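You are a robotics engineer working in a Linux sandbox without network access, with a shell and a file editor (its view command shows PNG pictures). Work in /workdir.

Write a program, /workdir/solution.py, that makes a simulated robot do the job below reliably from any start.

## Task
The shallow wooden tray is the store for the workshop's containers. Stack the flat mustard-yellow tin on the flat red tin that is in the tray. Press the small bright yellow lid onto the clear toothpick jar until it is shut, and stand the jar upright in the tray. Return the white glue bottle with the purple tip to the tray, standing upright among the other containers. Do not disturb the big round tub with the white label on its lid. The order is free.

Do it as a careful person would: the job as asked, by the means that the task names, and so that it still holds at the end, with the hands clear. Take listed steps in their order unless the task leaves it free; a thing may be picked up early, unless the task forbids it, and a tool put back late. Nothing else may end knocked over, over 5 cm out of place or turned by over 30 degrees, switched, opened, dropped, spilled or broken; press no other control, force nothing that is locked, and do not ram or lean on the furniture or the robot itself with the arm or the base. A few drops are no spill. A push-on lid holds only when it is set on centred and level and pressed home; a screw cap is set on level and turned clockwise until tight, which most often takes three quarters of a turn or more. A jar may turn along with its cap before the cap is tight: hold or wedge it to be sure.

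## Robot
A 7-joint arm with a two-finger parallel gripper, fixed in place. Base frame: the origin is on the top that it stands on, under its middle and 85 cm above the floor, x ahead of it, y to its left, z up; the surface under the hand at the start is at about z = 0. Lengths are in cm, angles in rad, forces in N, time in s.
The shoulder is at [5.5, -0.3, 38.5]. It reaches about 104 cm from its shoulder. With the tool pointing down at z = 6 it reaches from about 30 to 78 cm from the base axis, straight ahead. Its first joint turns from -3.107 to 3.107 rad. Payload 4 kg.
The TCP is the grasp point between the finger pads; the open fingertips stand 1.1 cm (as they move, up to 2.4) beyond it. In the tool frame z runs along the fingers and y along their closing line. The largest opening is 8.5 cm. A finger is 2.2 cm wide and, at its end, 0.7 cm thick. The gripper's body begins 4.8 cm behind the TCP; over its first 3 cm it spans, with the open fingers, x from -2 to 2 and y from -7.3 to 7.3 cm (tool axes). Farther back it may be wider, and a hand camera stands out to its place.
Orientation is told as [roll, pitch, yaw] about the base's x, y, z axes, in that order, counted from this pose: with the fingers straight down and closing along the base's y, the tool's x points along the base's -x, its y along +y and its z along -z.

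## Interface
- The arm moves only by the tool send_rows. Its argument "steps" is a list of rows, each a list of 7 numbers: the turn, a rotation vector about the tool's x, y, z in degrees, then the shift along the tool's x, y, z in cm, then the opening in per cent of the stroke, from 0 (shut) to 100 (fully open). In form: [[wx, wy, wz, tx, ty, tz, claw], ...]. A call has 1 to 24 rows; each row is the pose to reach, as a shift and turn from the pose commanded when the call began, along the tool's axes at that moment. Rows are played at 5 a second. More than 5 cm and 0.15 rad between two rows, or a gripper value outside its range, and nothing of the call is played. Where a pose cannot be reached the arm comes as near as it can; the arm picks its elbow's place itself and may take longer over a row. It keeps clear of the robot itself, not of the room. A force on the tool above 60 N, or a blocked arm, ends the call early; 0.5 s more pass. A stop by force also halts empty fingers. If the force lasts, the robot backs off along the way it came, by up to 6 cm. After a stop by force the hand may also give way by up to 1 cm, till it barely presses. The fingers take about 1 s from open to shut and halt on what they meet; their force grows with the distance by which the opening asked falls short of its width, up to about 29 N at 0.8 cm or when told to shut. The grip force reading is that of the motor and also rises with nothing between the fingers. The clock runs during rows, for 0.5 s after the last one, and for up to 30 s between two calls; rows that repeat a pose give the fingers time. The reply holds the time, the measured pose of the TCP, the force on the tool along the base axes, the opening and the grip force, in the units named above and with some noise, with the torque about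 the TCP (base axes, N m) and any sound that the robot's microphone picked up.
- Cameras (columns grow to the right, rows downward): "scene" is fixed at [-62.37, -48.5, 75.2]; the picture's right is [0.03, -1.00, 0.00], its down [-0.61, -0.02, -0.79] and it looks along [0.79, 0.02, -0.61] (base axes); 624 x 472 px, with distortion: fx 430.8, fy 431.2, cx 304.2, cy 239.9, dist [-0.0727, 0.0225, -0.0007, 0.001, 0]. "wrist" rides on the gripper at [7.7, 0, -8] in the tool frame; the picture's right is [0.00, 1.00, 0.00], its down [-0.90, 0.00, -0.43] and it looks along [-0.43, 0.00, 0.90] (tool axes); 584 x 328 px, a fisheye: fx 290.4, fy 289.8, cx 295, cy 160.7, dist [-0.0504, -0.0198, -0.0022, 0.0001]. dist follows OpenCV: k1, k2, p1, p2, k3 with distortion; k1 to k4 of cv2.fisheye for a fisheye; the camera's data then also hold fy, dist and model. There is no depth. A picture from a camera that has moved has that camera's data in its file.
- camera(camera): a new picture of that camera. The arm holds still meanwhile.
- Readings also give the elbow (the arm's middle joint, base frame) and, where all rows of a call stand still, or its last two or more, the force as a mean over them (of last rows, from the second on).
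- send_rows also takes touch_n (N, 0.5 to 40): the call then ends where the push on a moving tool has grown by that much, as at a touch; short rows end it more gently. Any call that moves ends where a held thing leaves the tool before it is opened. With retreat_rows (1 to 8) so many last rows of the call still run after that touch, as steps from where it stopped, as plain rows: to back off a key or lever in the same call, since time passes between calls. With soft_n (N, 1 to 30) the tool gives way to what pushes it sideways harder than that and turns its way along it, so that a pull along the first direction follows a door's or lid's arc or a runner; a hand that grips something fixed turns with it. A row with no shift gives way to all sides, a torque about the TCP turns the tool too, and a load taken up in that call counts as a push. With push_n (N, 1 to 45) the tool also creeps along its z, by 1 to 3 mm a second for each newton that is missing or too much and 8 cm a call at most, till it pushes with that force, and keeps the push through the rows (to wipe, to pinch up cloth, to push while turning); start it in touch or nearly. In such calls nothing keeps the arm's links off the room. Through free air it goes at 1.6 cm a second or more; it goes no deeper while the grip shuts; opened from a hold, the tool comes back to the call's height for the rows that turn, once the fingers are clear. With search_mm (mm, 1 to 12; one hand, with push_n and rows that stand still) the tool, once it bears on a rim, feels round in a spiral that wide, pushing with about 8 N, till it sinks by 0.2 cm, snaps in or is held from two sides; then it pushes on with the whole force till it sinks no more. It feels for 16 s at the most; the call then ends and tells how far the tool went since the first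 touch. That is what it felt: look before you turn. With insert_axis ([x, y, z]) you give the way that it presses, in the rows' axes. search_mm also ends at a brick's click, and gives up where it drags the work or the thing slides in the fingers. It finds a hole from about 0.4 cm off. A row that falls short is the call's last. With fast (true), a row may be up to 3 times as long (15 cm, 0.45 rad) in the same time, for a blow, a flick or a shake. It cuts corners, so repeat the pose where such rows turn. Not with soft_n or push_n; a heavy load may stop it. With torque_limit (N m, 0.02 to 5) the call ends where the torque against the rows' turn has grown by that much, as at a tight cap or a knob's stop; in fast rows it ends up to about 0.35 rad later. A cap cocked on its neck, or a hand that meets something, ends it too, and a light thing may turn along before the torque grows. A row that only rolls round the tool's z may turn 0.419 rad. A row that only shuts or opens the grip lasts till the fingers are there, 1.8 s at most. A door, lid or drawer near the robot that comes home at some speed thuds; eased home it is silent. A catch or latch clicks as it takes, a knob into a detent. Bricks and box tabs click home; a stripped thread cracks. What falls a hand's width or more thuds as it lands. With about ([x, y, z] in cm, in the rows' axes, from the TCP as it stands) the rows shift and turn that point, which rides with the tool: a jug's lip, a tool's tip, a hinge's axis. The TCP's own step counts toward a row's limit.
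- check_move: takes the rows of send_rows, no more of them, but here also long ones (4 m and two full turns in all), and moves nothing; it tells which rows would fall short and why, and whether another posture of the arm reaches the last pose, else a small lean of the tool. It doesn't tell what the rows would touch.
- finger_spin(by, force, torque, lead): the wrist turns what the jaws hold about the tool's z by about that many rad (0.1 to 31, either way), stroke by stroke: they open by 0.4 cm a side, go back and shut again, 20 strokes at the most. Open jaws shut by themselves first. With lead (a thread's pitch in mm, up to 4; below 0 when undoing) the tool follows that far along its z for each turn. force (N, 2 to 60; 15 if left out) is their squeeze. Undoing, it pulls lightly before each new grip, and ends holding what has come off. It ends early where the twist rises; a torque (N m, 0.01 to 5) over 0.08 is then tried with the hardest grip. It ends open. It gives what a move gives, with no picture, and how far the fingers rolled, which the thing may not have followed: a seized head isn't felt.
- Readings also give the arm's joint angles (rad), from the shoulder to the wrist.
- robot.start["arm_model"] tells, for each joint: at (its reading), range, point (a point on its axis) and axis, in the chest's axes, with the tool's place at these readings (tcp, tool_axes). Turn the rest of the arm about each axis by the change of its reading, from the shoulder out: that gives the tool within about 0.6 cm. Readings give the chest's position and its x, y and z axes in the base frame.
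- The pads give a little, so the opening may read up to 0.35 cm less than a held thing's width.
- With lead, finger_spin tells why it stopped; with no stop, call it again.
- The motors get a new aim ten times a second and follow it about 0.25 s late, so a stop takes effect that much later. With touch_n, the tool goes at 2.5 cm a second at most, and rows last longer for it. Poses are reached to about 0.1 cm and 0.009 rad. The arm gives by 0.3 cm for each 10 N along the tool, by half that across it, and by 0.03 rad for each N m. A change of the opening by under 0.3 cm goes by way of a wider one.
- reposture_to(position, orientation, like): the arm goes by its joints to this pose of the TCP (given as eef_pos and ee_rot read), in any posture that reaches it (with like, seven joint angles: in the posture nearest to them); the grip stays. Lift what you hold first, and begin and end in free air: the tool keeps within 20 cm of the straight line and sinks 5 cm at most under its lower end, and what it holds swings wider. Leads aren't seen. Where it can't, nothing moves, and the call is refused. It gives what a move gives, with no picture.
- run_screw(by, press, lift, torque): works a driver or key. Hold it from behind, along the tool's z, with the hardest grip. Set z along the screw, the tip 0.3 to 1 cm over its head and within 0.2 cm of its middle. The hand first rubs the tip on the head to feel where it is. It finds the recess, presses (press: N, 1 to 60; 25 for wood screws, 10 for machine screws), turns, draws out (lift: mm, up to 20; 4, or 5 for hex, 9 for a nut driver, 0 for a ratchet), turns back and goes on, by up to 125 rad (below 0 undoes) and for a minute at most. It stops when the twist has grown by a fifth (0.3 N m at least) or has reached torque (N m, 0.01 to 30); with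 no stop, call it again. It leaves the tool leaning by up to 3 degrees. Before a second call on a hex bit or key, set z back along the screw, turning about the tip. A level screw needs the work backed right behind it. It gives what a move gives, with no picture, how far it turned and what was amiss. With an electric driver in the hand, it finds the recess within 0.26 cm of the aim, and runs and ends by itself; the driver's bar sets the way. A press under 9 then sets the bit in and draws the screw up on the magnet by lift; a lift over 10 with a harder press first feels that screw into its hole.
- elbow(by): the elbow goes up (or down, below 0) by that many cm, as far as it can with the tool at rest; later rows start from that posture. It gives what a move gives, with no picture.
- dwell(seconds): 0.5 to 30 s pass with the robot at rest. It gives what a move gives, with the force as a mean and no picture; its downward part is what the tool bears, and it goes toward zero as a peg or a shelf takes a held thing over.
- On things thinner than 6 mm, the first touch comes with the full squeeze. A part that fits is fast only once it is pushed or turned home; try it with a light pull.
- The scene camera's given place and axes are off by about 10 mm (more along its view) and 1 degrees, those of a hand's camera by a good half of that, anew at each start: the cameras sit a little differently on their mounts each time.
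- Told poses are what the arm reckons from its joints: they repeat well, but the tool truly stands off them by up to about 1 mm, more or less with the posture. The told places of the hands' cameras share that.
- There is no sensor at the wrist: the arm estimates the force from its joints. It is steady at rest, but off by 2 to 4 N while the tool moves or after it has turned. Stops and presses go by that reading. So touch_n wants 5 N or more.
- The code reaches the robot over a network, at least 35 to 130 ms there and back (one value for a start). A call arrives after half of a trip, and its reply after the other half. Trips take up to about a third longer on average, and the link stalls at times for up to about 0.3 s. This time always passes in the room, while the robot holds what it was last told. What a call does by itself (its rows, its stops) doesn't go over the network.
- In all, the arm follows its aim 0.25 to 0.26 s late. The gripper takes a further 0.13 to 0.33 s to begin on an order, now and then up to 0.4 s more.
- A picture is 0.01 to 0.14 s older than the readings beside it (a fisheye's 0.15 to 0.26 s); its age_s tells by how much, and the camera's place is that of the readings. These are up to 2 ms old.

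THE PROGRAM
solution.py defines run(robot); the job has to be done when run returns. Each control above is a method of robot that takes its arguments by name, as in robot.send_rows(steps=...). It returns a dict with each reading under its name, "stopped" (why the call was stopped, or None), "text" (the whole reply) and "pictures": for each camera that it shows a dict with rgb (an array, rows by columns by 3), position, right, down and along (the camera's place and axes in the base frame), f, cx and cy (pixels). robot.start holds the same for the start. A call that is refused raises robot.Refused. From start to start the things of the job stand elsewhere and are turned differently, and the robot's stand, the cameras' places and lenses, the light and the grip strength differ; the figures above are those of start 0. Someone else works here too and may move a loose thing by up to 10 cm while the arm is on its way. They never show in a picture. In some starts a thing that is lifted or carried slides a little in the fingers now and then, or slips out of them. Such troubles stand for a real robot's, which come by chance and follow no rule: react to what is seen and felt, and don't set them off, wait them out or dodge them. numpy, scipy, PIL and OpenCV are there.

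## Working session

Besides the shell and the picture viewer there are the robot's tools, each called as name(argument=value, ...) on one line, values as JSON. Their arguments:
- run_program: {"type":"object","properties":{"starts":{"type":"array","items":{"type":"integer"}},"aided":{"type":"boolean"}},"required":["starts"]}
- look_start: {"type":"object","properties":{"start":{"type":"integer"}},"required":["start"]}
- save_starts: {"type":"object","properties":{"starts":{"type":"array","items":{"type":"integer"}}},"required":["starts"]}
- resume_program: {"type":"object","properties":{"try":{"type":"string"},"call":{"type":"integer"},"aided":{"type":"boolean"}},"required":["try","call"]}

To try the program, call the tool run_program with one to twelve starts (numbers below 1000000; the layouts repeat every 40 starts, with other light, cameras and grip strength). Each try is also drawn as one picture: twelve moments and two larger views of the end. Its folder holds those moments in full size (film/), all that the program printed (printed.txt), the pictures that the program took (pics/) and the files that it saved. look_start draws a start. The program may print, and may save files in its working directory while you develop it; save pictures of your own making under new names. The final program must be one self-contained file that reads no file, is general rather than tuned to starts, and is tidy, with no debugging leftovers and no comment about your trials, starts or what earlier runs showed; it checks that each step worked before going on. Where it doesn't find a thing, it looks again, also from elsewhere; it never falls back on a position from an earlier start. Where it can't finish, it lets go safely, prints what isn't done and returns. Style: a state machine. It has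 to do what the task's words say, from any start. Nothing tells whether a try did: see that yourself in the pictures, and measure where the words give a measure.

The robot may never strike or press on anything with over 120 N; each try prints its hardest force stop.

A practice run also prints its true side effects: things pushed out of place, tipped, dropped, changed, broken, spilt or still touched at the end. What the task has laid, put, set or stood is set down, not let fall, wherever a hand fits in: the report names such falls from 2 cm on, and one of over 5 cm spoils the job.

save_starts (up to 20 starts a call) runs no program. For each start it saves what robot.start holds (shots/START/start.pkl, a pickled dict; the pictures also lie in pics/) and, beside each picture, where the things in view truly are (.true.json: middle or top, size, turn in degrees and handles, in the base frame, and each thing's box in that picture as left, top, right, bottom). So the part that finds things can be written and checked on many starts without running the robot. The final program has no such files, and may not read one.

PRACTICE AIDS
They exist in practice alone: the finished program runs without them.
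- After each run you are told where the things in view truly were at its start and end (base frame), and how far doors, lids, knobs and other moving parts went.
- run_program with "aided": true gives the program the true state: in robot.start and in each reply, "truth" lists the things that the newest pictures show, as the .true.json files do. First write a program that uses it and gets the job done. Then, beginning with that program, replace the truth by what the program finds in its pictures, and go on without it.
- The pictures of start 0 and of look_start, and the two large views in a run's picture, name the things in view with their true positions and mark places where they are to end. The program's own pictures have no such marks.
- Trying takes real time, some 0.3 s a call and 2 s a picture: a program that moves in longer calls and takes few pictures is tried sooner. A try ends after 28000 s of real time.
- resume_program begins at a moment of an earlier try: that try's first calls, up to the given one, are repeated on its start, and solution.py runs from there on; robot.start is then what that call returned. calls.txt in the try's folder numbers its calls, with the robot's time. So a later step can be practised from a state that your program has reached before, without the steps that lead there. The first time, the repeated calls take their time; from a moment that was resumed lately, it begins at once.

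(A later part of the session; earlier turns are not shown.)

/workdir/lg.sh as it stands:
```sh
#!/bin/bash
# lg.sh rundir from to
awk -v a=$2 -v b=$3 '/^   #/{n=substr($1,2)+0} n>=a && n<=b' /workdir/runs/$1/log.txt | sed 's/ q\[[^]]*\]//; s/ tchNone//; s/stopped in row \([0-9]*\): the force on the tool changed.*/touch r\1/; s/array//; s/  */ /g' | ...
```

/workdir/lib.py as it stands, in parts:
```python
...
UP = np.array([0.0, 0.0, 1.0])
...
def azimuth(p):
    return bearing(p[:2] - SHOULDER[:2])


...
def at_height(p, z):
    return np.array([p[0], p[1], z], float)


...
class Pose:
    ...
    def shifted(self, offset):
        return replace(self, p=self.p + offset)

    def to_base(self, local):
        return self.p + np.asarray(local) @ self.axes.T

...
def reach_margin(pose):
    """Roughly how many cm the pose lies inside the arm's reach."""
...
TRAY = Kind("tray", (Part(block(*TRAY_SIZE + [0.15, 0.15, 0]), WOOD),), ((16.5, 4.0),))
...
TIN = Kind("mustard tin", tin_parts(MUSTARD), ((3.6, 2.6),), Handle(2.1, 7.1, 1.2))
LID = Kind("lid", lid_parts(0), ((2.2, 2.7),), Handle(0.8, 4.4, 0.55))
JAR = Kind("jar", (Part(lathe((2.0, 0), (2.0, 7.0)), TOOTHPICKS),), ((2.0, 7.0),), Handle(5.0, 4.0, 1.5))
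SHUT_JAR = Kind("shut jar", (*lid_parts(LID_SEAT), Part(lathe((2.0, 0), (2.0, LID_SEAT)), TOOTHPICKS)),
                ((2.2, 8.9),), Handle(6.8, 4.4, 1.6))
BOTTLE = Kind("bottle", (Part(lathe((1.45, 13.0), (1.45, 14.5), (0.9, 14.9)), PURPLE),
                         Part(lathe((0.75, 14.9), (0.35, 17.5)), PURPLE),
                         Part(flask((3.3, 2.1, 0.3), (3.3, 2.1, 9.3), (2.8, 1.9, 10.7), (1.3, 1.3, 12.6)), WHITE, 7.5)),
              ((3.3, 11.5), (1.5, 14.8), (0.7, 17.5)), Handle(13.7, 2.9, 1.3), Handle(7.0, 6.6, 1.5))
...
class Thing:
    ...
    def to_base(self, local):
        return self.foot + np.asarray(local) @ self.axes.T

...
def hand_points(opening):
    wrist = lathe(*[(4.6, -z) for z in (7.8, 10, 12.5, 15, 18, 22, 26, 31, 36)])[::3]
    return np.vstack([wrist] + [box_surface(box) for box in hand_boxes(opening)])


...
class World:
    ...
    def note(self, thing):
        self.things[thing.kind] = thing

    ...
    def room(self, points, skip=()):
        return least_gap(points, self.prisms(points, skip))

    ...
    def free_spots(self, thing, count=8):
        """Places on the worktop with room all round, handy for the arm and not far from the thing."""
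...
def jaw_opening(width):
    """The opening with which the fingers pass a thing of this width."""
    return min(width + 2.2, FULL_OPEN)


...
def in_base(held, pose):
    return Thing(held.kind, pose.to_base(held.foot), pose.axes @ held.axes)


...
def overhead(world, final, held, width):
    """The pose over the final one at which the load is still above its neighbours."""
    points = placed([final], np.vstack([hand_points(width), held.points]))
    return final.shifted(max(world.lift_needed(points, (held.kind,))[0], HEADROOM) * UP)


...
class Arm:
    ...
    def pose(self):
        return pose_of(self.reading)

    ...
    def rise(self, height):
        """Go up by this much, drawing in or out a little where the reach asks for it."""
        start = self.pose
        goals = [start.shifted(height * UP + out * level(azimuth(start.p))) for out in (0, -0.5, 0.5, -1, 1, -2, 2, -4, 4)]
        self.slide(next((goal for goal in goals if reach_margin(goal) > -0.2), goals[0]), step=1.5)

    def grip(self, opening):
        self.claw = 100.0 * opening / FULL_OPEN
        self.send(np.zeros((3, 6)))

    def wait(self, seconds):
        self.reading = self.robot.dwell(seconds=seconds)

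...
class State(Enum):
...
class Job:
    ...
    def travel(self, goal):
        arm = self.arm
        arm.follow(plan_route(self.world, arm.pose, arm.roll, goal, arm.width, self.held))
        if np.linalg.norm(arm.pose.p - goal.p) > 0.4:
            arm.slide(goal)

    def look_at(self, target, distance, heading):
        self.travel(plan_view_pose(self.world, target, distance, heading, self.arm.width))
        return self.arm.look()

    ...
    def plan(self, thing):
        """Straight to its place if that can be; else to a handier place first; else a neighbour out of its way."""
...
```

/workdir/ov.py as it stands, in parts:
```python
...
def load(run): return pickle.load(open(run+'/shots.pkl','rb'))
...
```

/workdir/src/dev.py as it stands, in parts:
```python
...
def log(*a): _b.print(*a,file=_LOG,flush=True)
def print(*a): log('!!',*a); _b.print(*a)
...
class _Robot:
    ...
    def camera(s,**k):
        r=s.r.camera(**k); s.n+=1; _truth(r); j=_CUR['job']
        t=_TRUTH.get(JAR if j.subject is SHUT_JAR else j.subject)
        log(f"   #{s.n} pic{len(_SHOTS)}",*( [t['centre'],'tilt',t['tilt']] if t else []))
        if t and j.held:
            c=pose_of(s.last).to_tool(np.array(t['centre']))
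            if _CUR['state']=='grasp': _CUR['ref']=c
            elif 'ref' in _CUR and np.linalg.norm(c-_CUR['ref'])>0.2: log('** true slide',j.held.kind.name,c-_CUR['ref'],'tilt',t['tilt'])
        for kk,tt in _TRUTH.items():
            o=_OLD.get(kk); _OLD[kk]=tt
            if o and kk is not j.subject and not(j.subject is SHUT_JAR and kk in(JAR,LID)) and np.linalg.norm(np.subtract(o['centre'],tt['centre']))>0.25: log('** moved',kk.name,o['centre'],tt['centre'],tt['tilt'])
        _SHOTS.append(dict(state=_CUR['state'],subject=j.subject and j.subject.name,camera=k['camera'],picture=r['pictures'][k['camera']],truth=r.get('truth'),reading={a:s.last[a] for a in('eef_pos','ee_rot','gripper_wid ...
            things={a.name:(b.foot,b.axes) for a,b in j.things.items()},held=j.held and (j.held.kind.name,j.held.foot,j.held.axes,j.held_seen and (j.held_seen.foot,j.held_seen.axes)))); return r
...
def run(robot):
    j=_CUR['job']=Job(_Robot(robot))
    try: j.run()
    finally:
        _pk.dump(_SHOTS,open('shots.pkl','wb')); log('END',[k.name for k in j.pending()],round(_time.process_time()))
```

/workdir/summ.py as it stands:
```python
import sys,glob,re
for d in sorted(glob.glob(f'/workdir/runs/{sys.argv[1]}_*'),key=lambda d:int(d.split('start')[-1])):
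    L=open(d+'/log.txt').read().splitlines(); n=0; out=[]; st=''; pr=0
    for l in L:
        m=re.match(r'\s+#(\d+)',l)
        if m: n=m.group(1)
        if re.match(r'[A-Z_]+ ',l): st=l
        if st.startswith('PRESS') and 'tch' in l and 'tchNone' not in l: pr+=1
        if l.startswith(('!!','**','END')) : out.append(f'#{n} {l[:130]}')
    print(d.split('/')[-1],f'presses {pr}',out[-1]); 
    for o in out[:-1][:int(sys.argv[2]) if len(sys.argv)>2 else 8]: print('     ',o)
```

View /workdir/v/sheet.png

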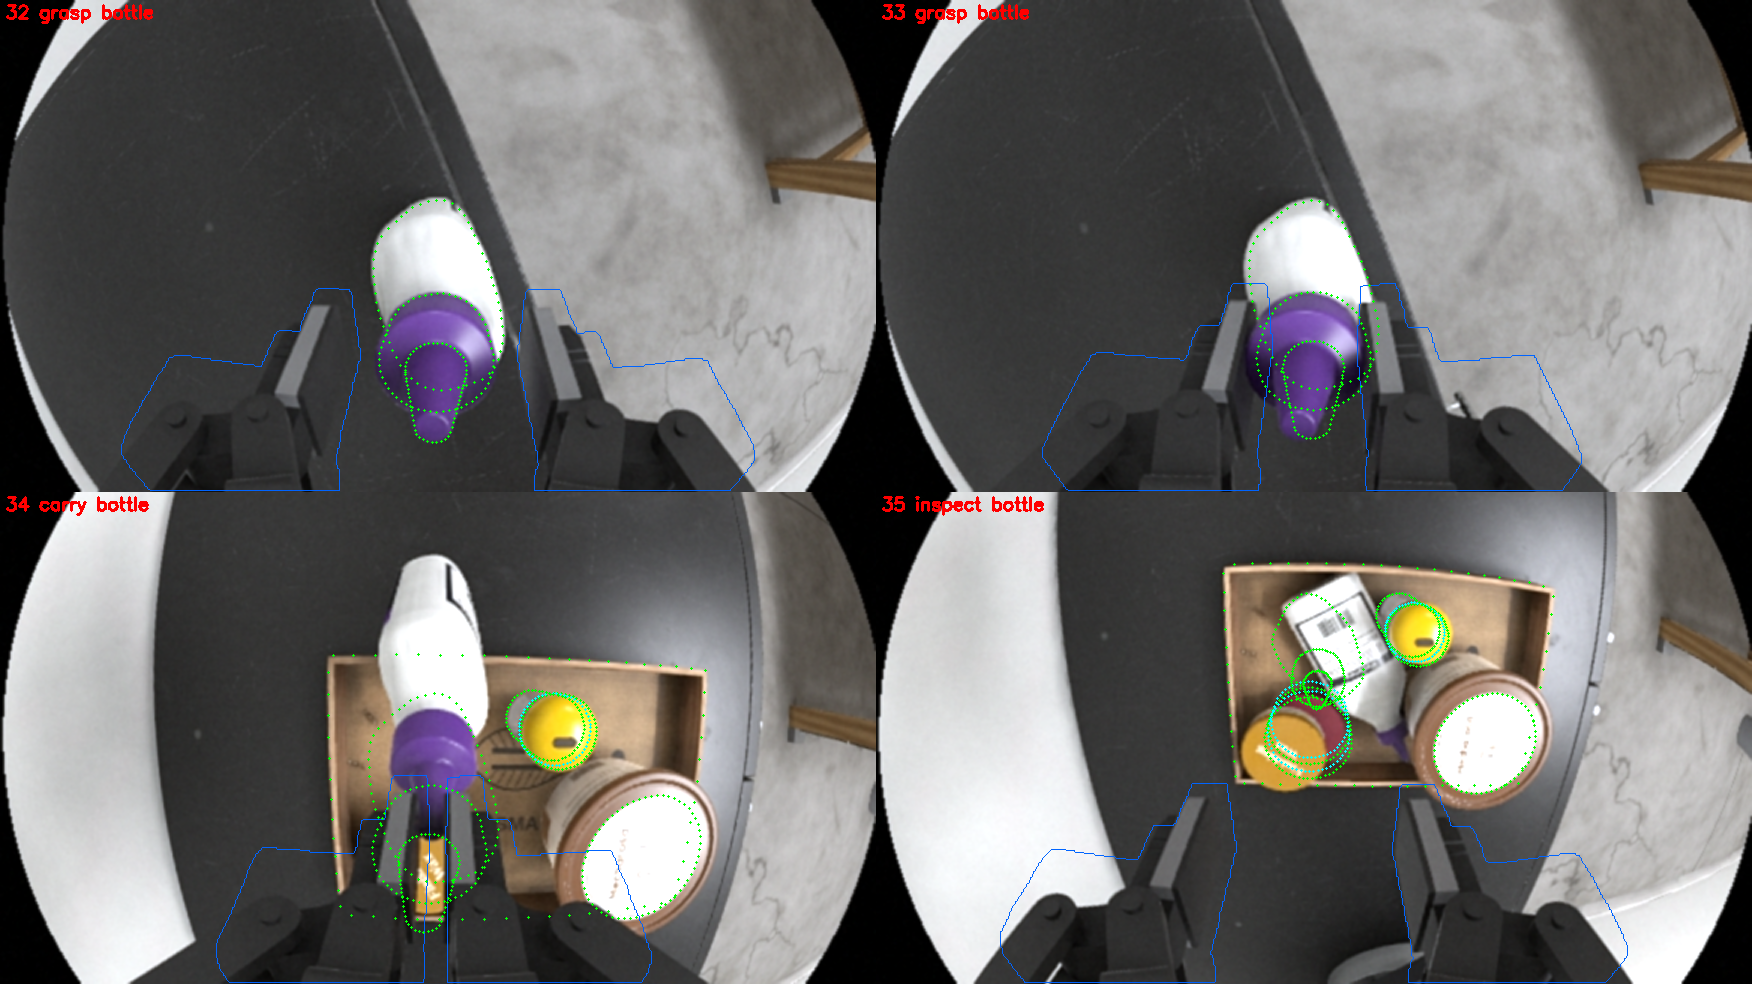

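```bash
cd /workdir && for r in 010 011 015; do python summ.py $r 12 | cut -c1-140; done
```

```text
010_start2 presses 1 #113 END [] 7.418175683
      #29 !! The mustard tin has slid by 0.1 cm in the fingers.
      #81 !! The shut jar has slid by 0.1 cm in the fingers.
010_start5 presses 1 #112 END [] 8.33166935
      #78 !! The shut jar has slid by 0.2 cm in the fingers.
      #102 !! The bottle has slid by 1.1 cm in the fingers.
010_start13 presses 2 #118 END [] 8.787381868
      #29 !! The mustard tin has slid by 0.2 cm in the fingers.
      #84 !! The shut jar has slid by 0.1 cm in the fingers.
      #108 !! The bottle has slid by 0.3 cm in the fingers.
011_start40 presses 1 #169 END [] 11
      #53 !! carry: stopped in row 8: the held thing left the tool; the commanded pose is now the measured one
      #116 !! grasp: the arm fell short of a pose
      #117 !! carry: the arm fell short of a pose
      #139 !! carry: stopped in row 16: the held thing left the tool; the commanded pose is now the measured one
      #159 ** true slide bottle [-0.04  0.02  0.74] tilt 1
      #159 !! The bottle has slid by 0.5 cm in the fingers.
      #161 ** true slide bottle [-0.05  0.14  0.75] tilt 4
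011_start41 presses 2 #111 END [] 7
011_start43 presses 1 #127 END [] 8
      #28 !! carry: stopped in row 6: the held thing left the tool; the commanded pose is now the measured one
      #119 ** true slide bottle [-0.03  0.05  0.23] tilt 1
011_start44 presses 5 #147 END [] 8
      #52 !! carry: stopped in row 13: the held thing left the tool; the commanded pose is now the measured one
      #138 ** true slide bottle [-0.22  0.03  0.24] tilt 1
011_start46 presses 0 #13 END ['mustard tin', 'lid', 'shut jar', 'bottle'] 2
      #2 !! survey: a move was refused: row 2 steps farther than a row can; nothing moved
      #4 !! survey: a move was refused: row 2 steps farther than a row can; nothing moved
      #6 !! survey: a move was refused: row 2 steps farther than a row can; nothing moved
      #8 !! survey: a move was refused: row 2 steps farther than a row can; nothing moved
      #10 !! survey: a move was refused: row 2 steps farther than a row can; nothing moved
      #12 !! survey: a move was refused: row 2 steps farther than a row can; nothing moved
      #13 !! Not done: the mustard tin is not stacked on the red tin.
      #13 !! Not done: the lid is not shut on the jar.
      #13 !! Not done: the shut jar does not stand in the tray.
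      #13 !! Not done: the glue bottle does not stand in the tray.
011_start47 presses 1 #108 END [] 7
011_start48 presses 1 #108 END [] 7
      #100 ** true slide bottle [-0.    0.06  0.22] tilt 0
011_start49 presses 1 #107 END [] 7
011_start50 presses 7 #161 END [] 11
      #75 !! press: the lid does not go onto the jar
      #77 ** true slide lid [ 0.25 -0.03 -0.03] tilt 17
      #77 !! The lid has slid by 0.3 cm in the fingers.
      #80 ** true slide lid [ 0.22 -0.16 -0.03] tilt 9
      #80 !! The lid has slid by 0.2 cm in the fingers.
      #82 ** true slide lid [ 0.18 -0.15 -0.03] tilt 26
011_start51 presses 3 #142 END [] 9
      #63 !! press: the lid does not go onto the jar
011_start52 presses 2 #112 END [] 7
011_start54 presses 1 #109 END [] 7
      #18 !! The jar stands 1 cm from where it was.
015_start55 presses 2 #156 END [] 11
      #103 !! set_down: the bottle did not touch down at the expected height
      #105 !! The bottle has slid by 1.3 cm in the fingers.
      #127 !! carry: stopped in row 10: the held thing left the tool; the commanded pose is now the measured one
015_start56 presses 3 #111 END [] 8
      #37 !! The jar stands 1 cm from where it was.
015_start57 presses 2 #109 END [] 7
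015_start58 presses 2 #110 END [] 8
015_start59 presses 3 #110 END [] 7
015_start60 presses 2 #170 END [] 11
      #28 !! carry: stopped in row 6: the held thing left the tool; the commanded pose is now the measured one
      #71 !! carry: stopped in row 11: the held thing left the tool; the commanded pose is now the measured one
      #139 !! carry: stopped in row 24: the held thing left the tool; the commanded pose is now the measured one
      #141 !! recover: stopped in row 1: the held thing left the tool; the commanded pose is now the measured one
015_start67 presses 2 #109 END [] 7
015_start68 presses 3 #110 END [] 7
015_start73 presses 3 #171 END ['bottle'] 11
      #103 !! carry: the bottle is not seen in the fingers as it was
      #106 !! inspect: stopped in row 4: the held thing left the tool; the commanded pose is now the measured one
      #110 ** moved mustard tin [42.1, -22.4, 4.2] [42.6, -20.0, 4.2] 0
      #110 ** moved red tin [42.1, -22.3, 1.6] [42.1, -21.7, 1.6] 0
      #110 ** moved jar [43.6, -34.5, 3.9] [43.5, -34.8, 3.9] 0
      #110 ** moved lid [43.6, -34.5, 7.9] [43.5, -34.8, 7.9] 0
      #128 !! inspect: the bottle is not found
      #142 !! inspect: the bottle is not found
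      #156 !! inspect: the bottle is not found
      #170 !! inspect: the bottle is not found
      #171 !! Not done: the glue bottle does not stand in the tray.
015_start78 presses 2 #127 END [] 9
      #99 !! carry: stopped in row 24: the held thing left the tool; the commanded pose is now the measured one
015_start80 presses 2 #167 END [] 12
      #28 !! carry: stopped in row 8: the held thing left the tool; the commanded pose is now the measured one
      #47 !! carry: stopped in row 5: the held thing left the tool; the commanded pose is now the measured one
      #139 !! carry: stopped in row 2: the held thing left the tool; the commanded pose is now the measured one
015_start86 presses 2 #150 END [] 10
      #28 !! carry: stopped in row 9: the held thing left the tool; the commanded pose is now the measured one
      #71 !! carry: stopped in row 15: the held thing left the tool; the commanded pose is now the measured one
```

```bash
cd /workdir && for d in runs/011_* runs/015_*; do awk -v d=$d '/^[A-Z_]+ /{st=$0; if($1=="GRASP")t0=0} /^   #.* t[0-9]+ /{ if(st ~ /^GRASP/){t0=substr($2,2); p0=$0} } /^   #.*left the tool/{ match($0,/p\[[^]]*\]/); p=substr($0,RSTART,RLENGTH); match($0,/ w[0-9.]+/); w=substr($0,RSTART,RLENGTH); match(p0,/p\[[^]]*\]/); q=substr(p0,RSTART,RLENGTH); print d, st, $1, "dt",substr($2,2)-t0, q, p, w}' $d/log.txt; done | sed 's/  */ /g'
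```

```text
runs/011_start40 CARRY lid #53 dt 7 p[ 21.86 -72.85 4.54] p[ 32.78 -39.56 4.49] w0.0
runs/011_start40 CARRY bottle #139 dt 3 p[ 7.86 -72.13 16.83] p[ 19.45 -62.48 20.65] w0.0
runs/011_start43 CARRY mustard tin #28 dt 1 p[ -0.1 -23.34 5.12] p[ 3.45 -26.33 5.13] w0.0
runs/011_start44 CARRY lid #52 dt 3 p[ 63.82 -39.57 4.54] p[ 52.47 -29.58 8.46] w0.0
runs/015_start55 CARRY bottle #127 dt 3 p[ 32.09 -32.66 16.9 ] p[ 26.1 -41.88 22.24] w0.0
runs/015_start60 CARRY mustard tin #28 dt 2 p[ 20. -19.96 5.07] p[ 25.25 -19.43 5.17] w0.0
runs/015_start60 CARRY lid #71 dt 3 p[ 63.78 -39.75 4.49] p[ 55.33 -31.89 8.55] w0.0
runs/015_start60 CARRY bottle #139 dt 6 p[ 54.21 -65.28 16.77] p[ 52.79 -35.34 22.64] w0.0
runs/015_start60 RECOVER bottle #141 dt 9 p[ 54.21 -65.28 16.77] p[ 52.75 -35.33 22.6 ] w0.0
runs/015_start73 INSPECT bottle #106 dt 17 p[ 48.16 -66. 17.08] p[ 47.24 -28.63 24.96] w0.0
runs/015_start78 CARRY bottle #99 dt 6 p[ 9.38 -96.79 14.41] p[ 12.29 -64.53 21.63] w0.0
runs/015_start80 CARRY mustard tin #28 dt 3 p[ 5.12 -28.06 5.02] p[ 11.42 -33.36 6.12] w0.0
runs/015_start80 CARRY mustard tin #47 dt 1 p[ 10.94 -33.46 5. ] p[ 12.47 -34.73 6.33] w0.08
runs/015_start80 CARRY bottle #139 dt 6 p[ 11.35 -94.08 16.41] p[ 21.18 -65.3 18.93] w0.0
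runs/015_start86 CARRY mustard tin #28 dt 2 p[ 4.87 -28. 4.59] p[ 12.39 -34.04 8.02] w0.0
runs/015_start86 CARRY lid #71 dt 3 p[ 21.88 -72.89 4.71] p[ 33.26 -58.71 4.62] w0.0
```

```bash
cd /workdir && ./lg.sh 011_start40 137 146; echo; ./lg.sh 015_start55 125 133; echo; ./lg.sh 015_start60 137 147; echo; ./lg.sh 015_start78 97 105; echo; ./lg.sh 015_start80 137 145
```

```text
 #137 pic46 [8.0, -72.4, 8.8] tilt 1
 #138 t227 n7 p[ 7.86 -72.13 16.83] l0.10 r-0.00 F[0.9, 1.1, -5.5] w2.92 
CARRY bottle
 #139 t230 n23 p[ 19.45 -62.48 20.65] l0.10 r-0.00 F[-0.8, 0.6, -0.7] w0.0 stopped in row 16: the held thing left the tool; the commanded pose is now 
!! carry: stopped in row 16: the held thing left the tool; the commanded pose is now the measured one
RECOVER bottle
 #141 t234 n4 p[ 19.44 -62.45 23. ] l0.10 r-0.00 F[-0.4, 1.6, -0.6] w0.0 
INSPECT bottle
 #142 t236 n6 p[ 19.44 -62.63 28.86] l-0.00 r-0.00 F[0.8, -0.5, -1.1] w0.0 
 #143 pic47 [15.8, -67.5, 8.8] tilt 0
 #144 t240 n18 p[ 17.92 -62.28 24.09] l0.00 r1.12 F[-0.4, 0.0, -0.4] w0.0 
 #145 pic48 [15.8, -67.5, 8.8] tilt 0
 rec bottle 2 (([ 15.48, -67.6 , 0. ]), 0.0, 0.73)
 = bottle [ 15.48 -67.6 0. ] tilt0.00 err[-0.32 -0.1 ]
CHOOSE bottle
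APPROACH bottle
 #146 t243 n3 p[ 17.92 -62.28 24.09] l0.00 r1.12 F[-0.6, 0.6, -0.4] w5.12 

 #125 pic42 [32.2, -32.8, 8.8] tilt 0
 #126 t216 n6 p[ 32.09 -32.66 16.9 ] l-0.00 r-0.35 F[-1.5, 0.0, -2.0] w2.91 
CARRY bottle
 #127 t219 n21 p[ 26.1 -41.88 22.24] l-0.00 r-0.35 F[0.3, -0.4, 1.6] w0.0 stopped in row 10: the held thing left the tool; the commanded pose is now t
!! carry: stopped in row 10: the held thing left the tool; the commanded pose is now the measured one
RECOVER bottle
 #129 t223 n3 p[ 26.43 -41.68 23. ] l-0.00 r-0.35 F[-0.5, -1.2, 0.6] w0.0 
INSPECT bottle
 #130 t224 n5 p[ 25.98 -41.81 28.89] l-0.00 r-0.35 F[-0.7, -0.5, 0.8] w0.0 
 #131 pic43 [29.2, -37.6, 8.8] tilt 0
 #132 t228 n18 p[ 24.43 -41.31 24.16] l-0.00 r0.77 F[-0.7, 1.1, 1.9] w0.0 
 #133 pic44 [29.2, -37.6, 8.8] tilt 0
 rec bottle 2 (([ 29.11, -37.43, 0. ]), 0.0, 0.78)
 = bottle [ 29.11 -37.43 0. ] tilt0.00 err[-0.09 0.17]
CHOOSE bottle
APPROACH bottle

 #137 pic46 [54.4, -65.8, 8.8] tilt 0
 #138 t233 n7 p[ 54.21 -65.28 16.77] l0.40 r-0.35 F[0.4, -0.3, -3.6] w2.92 
CARRY bottle
 #139 t239 n24 p[ 52.79 -35.34 22.64] l0.41 r-0.36 F[0.3, 0.6, -0.5] w0.0 stopped in row 24: the held thing left the tool; the commanded pose is now t
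!! carry: stopped in row 24: the held thing left the tool; the commanded pose is now the measured one
RECOVER bottle
 #141 t242 n3 p[ 52.75 -35.33 22.6 ] l0.40 r-0.36 F[1.3, 0.4, 0.0] w0.0 stopped in row 1: the held thing left the tool; the commanded pose is now the 
!! recover: stopped in row 1: the held thing left the tool; the commanded pose is now the measured one
RECOVER bottle
 #142 t244 n3 p[ 52.76 -35.33 22.64] l0.41 r-0.36 F[0.8, 0.4, -0.7] w5.15 
 #143 t246 n3 p[ 52.85 -35.41 23.2 ] l0.41 r-0.36 F[0.7, 0.4, -0.6] w5.15 
INSPECT bottle
 #144 t248 n10 p[ 53. -35.73 28.82] l0.00 r-0.36 F[-0.1, 0.9, -1.5] w5.15 
 #145 pic47 [54.8, -39.9, 8.8] tilt 0
 #146 t252 n18 p[ 51.42 -35.91 24.2 ] l0.00 r0.76 F[-0.2, 0.7, 0.5] w5.15 
 #147 pic48 [54.8, -39.9, 8.8] tilt 0
 rec bottle 2 (([ 54.82, -40.02, 0. ]), 0.0, 0.81)
 = bottle [ 54.82 -40.02 0. ] tilt0.00 err[ 0.02 -0.12]
CHOOSE bottle
APPROACH bottle

 #97 pic33 [9.6, -98.3, 8.8] tilt 0
 #98 t176 n6 p[ 9.38 -96.79 14.41] l0.98 r0.00 F[0.4, -1.4, -1.8] w3.04 
CARRY bottle
 #99 t182 n24 p[ 12.29 -64.53 21.63] l1.01 r0.00 F[0.1, -0.3, 0.5] w0.0 stopped in row 24: the held thing left the tool; the commanded pose is now the
!! carry: stopped in row 24: the held thing left the tool; the commanded pose is now the measured one
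RECOVER bottle
 #101 t186 n3 p[ 12.28 -64.56 22.99] l1.01 r0.00 F[0.5, -1.3, 0.6] w0.0 
INSPECT bottle
 #102 t190 n17 p[ 12.27 -65.56 28.8 ] l0.00 r0.01 F[-0.9, -0.6, -1.0] w0.0 
 #103 pic34 [11.9, -72.4, 8.8] tilt 0
 #104 t194 n18 p[ 13.61 -64.82 24.17] l0.01 r-1.12 F[-0.5, 1.4, -2.7] w0.0 
 #105 pic35 [11.9, -72.4, 8.8] tilt 0
 rec bottle 2 (([ 11.74, -72.52, 0. ]), 0.0, 0.8)
 = bottle [ 11.74 -72.52 0. ] tilt0.00 err[-0.16 -0.12]
CHOOSE bottle
APPROACH bottle

 #137 t244 n7 p[ 11.35 -94.08 16.41] l0.90 r-0.18 F[-0.4, -1.1, -4.2] w3.17 
CARRY bottle
 #138 t250 n24 p[ 21.2 -65.5 18.64] l0.90 r-0.18 F[-0.2, -1.9, -2.7] w1.25 
 #139 t250 n12 p[ 21.18 -65.3 18.93] l0.90 r-0.18 F[0.4, -1.6, 0.0] w0.0 stopped in row 2: the held thing left the tool; the commanded pose is now the
!! carry: stopped in row 2: the held thing left the tool; the commanded pose is now the measured one
RECOVER bottle
 #141 t255 n5 p[ 21.02 -65.23 22.83] l0.90 r-0.18 F[-0.3, -1.7, -0.9] w0.0 
INSPECT bottle
 #142 t259 n16 p[ 21.13 -66.22 28.87] l-0.00 r-0.18 F[-2.1, 1.3, -0.2] w0.0 
 #143 pic46 [20.0, -69.5, 8.8] tilt 0
 #144 t263 n18 p[ 19.75 -65.55 24.13] l-0.00 r0.94 F[-2.1, 0.4, 0.2] w0.0 
 #145 pic47 [20.0, -69.5, 8.8] tilt 0
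 rec bottle 2 (([ 20.04, -69.68, 0. ]), 0.0, 0.63)
 = bottle [ 20.04 -69.68 0. ] tilt0.00 err[ 0.04 -0.18]
CHOOSE bottle
APPROACH bottle
```

```bash
cd /workdir && python -c "
from ov import *
S=load('runs/015_start73')
for t in S[36]['truth']: print(t)
"; cat build.py src/exp2.py; nproc
```

```text
{'name': 'wax tin', 'centre': [42.6, -20.0, 4.2], 'size': [6.8, 6.8, 2.4], 'yaw': 15.0, 'tilt': 0, 'foot_top_z': [3.0, 5.4]}
{'name': 'stain tin', 'centre': [42.1, -21.7, 1.6], 'size': [6.8, 6.8, 2.4], 'yaw': -44.0, 'tilt': 0, 'foot_top_z': [0.4, 2.8]}
{'name': 'toothpick jar', 'centre': [43.5, -34.8, 3.9], 'size': [4.0, 4.0, 7.0], 'yaw': 31.0, 'tilt': 0, 'foot_top_z': [0.4, 7.4]}
{'name': 'parts tray', 'top': [40.3, -30.4, 0.4], 'size': [17.4, 25.4], 'yaw': -45.0}
{'name': 'glue bottle', 'centre': [42.0, -28.8, 2.4], 'size': [6.6, 4.2, 17.5], 'yaw': -106.0, 'tilt': 90, 'foot_top_z': [0.2, 4.7]}
{'name': 'wood filler tub', 'centre': [33.9, -33.2, 4.8], 'size': [11.0, 11.0, 8.9], 'yaw': -45.0, 'tilt': 0, 'foot_top_z': [0.4, 9.3]}
{'name': 'toothpick jar lid', 'centre': [43.5, -34.8, 7.9], 'size': [4.4, 4.3, 2.7], 'yaw': 41.0, 'tilt': 0, 'foot_top_z': [6.6, 9.3]}
{'name': 'lid', 'centre': [33.9, -33.2, 9.2], 'size': [11.8, 11.8, 1.0], 'yaw': -45.0, 'tilt': 0, 'foot_top_z': [8.7, 9.7]}
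{'name': 'wax tin lid', 'centre': [42.6, -20.0, 5.1], 'size': [7.2, 7.2, 0.9], 'yaw': 15.0, 'tilt': 0, 'foot_top_z': [4.7, 5.6]}
{'name': 'stain tin lid', 'centre': [42.1, -21.7, 2.5], 'size': [7.2, 7.2, 0.9], 'yaw': -44.0, 'tilt': 0, 'foot_top_z': [2.1, 3.0]}
{'name': 'parts tray', 'centre': [40.3, -30.4, 2.0], 'size': [19.0, 27.0, 4.0], 'yaw': -45.0, 'tilt': 0, 'foot_top_z': [0.0, 4.0]}
import glob,sys
def build(out,extra=(),upto=99):
    parts=[f for f in sorted(glob.glob('/workdir/src/p[0-9]_*.py')) if int(f.split('/p')[-1][0])<=upto]
    open(out,'w').write(''.join(open(f).read() for f in parts+list(extra)))
if __name__=='__main__':
    build('/workdir/lib.py'); build('/workdir/solution.py',sys.argv[1:])

def run(robot):
    a=Arm(robot); a.claw=0.
    s=a.pose; top=at_height(s.p,10.0); X,Y=level(s.heading),level(s.heading+np.pi/2)
    for x,y in [(.1,0),(-.1,0),(0,.15),(0,-.15),(.2,0),(-.2,0),(0,.25),(0,-.25),(.3,0.1),(0,0)]:
        g=Pose(top+x*X+y*Y,s.heading,s.lean); a.slide(g)
        t=a.slide(g.shifted(-1.5*UP),step=0.08,touch=5); z0=a.pose.p[2]; t0=a.reading['clock']
        if z0>9.2: a.send(np.zeros((3,6)),push_n=6,search_mm=4,insert_axis=list(map(float,-UP@a.aim_axes)))
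        d=a.pose.p-top; r=robot.camera(camera='wrist'); T={t['name']:t for t in r['truth']}
        log(x,y,round(z0,2),np.array([d@X,d@Y,a.pose.p[2]]),round(a.reading['clock']-t0,1),a.sounds,a.width,*[(T[n]['centre'],T[n]['tilt']) for n in('toothpick jar','toothpick jar lid') if n in T],'|',a.reading['stopped'],'|',a.reading['text'].split('\n')[0][:200])
        if a.sounds: break
        a.aim=a.pose.p; a.doubt=1; top=at_height(a.pose.p,10.0) if a.pose.p[2]<9.2 else top
        a.slide(Pose(at_height(a.pose.p,10.0),s.heading,s.lean),step=0.5)
2
```

```bash
cd /workdir && cat > src/exp3.py <<'EOF'

# ---- collect pictures of fallen things
def run(robot):
    j=_CUR['job']=Job(_Robot(robot)); arm=j.arm; W=j.world
    rng=np.random.default_rng(int(abs(robot.start['eef_pos'][0]*1000+robot.start['pictures']['wrist']['f']*977)))
    def until(state,stop):
        while state not in stop: state=getattr(j,state.name.lower())()
        return state
    def take(kind):
        j.subject=kind; j.move=j.plan(j.things[kind]); until(State.APPROACH,[State.CARRY])
    def drop(kind):
        take(kind); tray=j.things[TRAY]
        intray=rng.random()<0.55
        place=tray.to_base([rng.uniform(-13,13),rng.uniform(-9,9),0]) if intray else W.free_spots(in_base(j.held,arm.pose))[rng.integers(6)]
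        for _ in range(40):
            lean=rng.uniform(0.25,0.7)*rng.choice([-1,1]) if kind in (BOTTLE,SHUT_JAR) else rng.uniform(-0.9,1.3)
            p=Pose(at_height(place,1.0),azimuth(place)+rng.uniform(-2,2),arm.pose.lean+lean)
            p=overhead(W,p,j.held,arm.width); pts=p.to_base(np.vstack([hand_points(8.5),j.held.points]))
            p=p.shifted((max(2.5-pts[:,2].min(),0)+rng.uniform(0,3 if kind is not LID else 6))*UP)
            if reach_margin(p)>1 and W.room(p.to_base(hand_points(8.5)),(kind,))>1: break
        j.travel(p); j.held=None; arm.grip(jaw_opening(arm.width)); arm.wait(3.0); del j.things[kind]; arm.rise(6)
        _CUR['state']='find'; j.look_at(place,40,azimuth(place))
        T=_TRUTH[JAR if kind is SHUT_JAR else kind]; c=np.array(T['centre']); log('DROP',kind.name,intray,round(lean,2),T)
        W.note(Thing(kind,at_height(c,max(T['foot_top_z'][1]-kind.height,0) if kind is not BOTTLE else -6))); _CUR['state']='fallen'
        c=c+np.append(rng.normal(0,1.5,2),0)
        for r,d in ((0.2,26),(-1.2,22),(1.5,22)): j.look_at(c,d,azimuth(c)+r)
    try:
        until(State.SURVEY,[State.CHOOSE])
        if rng.random()<0.5:
            drop(LID)
        else:
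            j.subject=LID; j.move=j.plan(j.things[LID]); until(State.APPROACH,[State.CHOOSE]); drop(SHUT_JAR)
        drop(TIN); drop(BOTTLE)
    except Exception as e: log('ABORT',repr(e))
    finally: _pk.dump(_SHOTS,open('shots.pkl','wb')); log('END')
EOF
python build.py src/dev.py src/exp3.py
```

```text
(no output)
```

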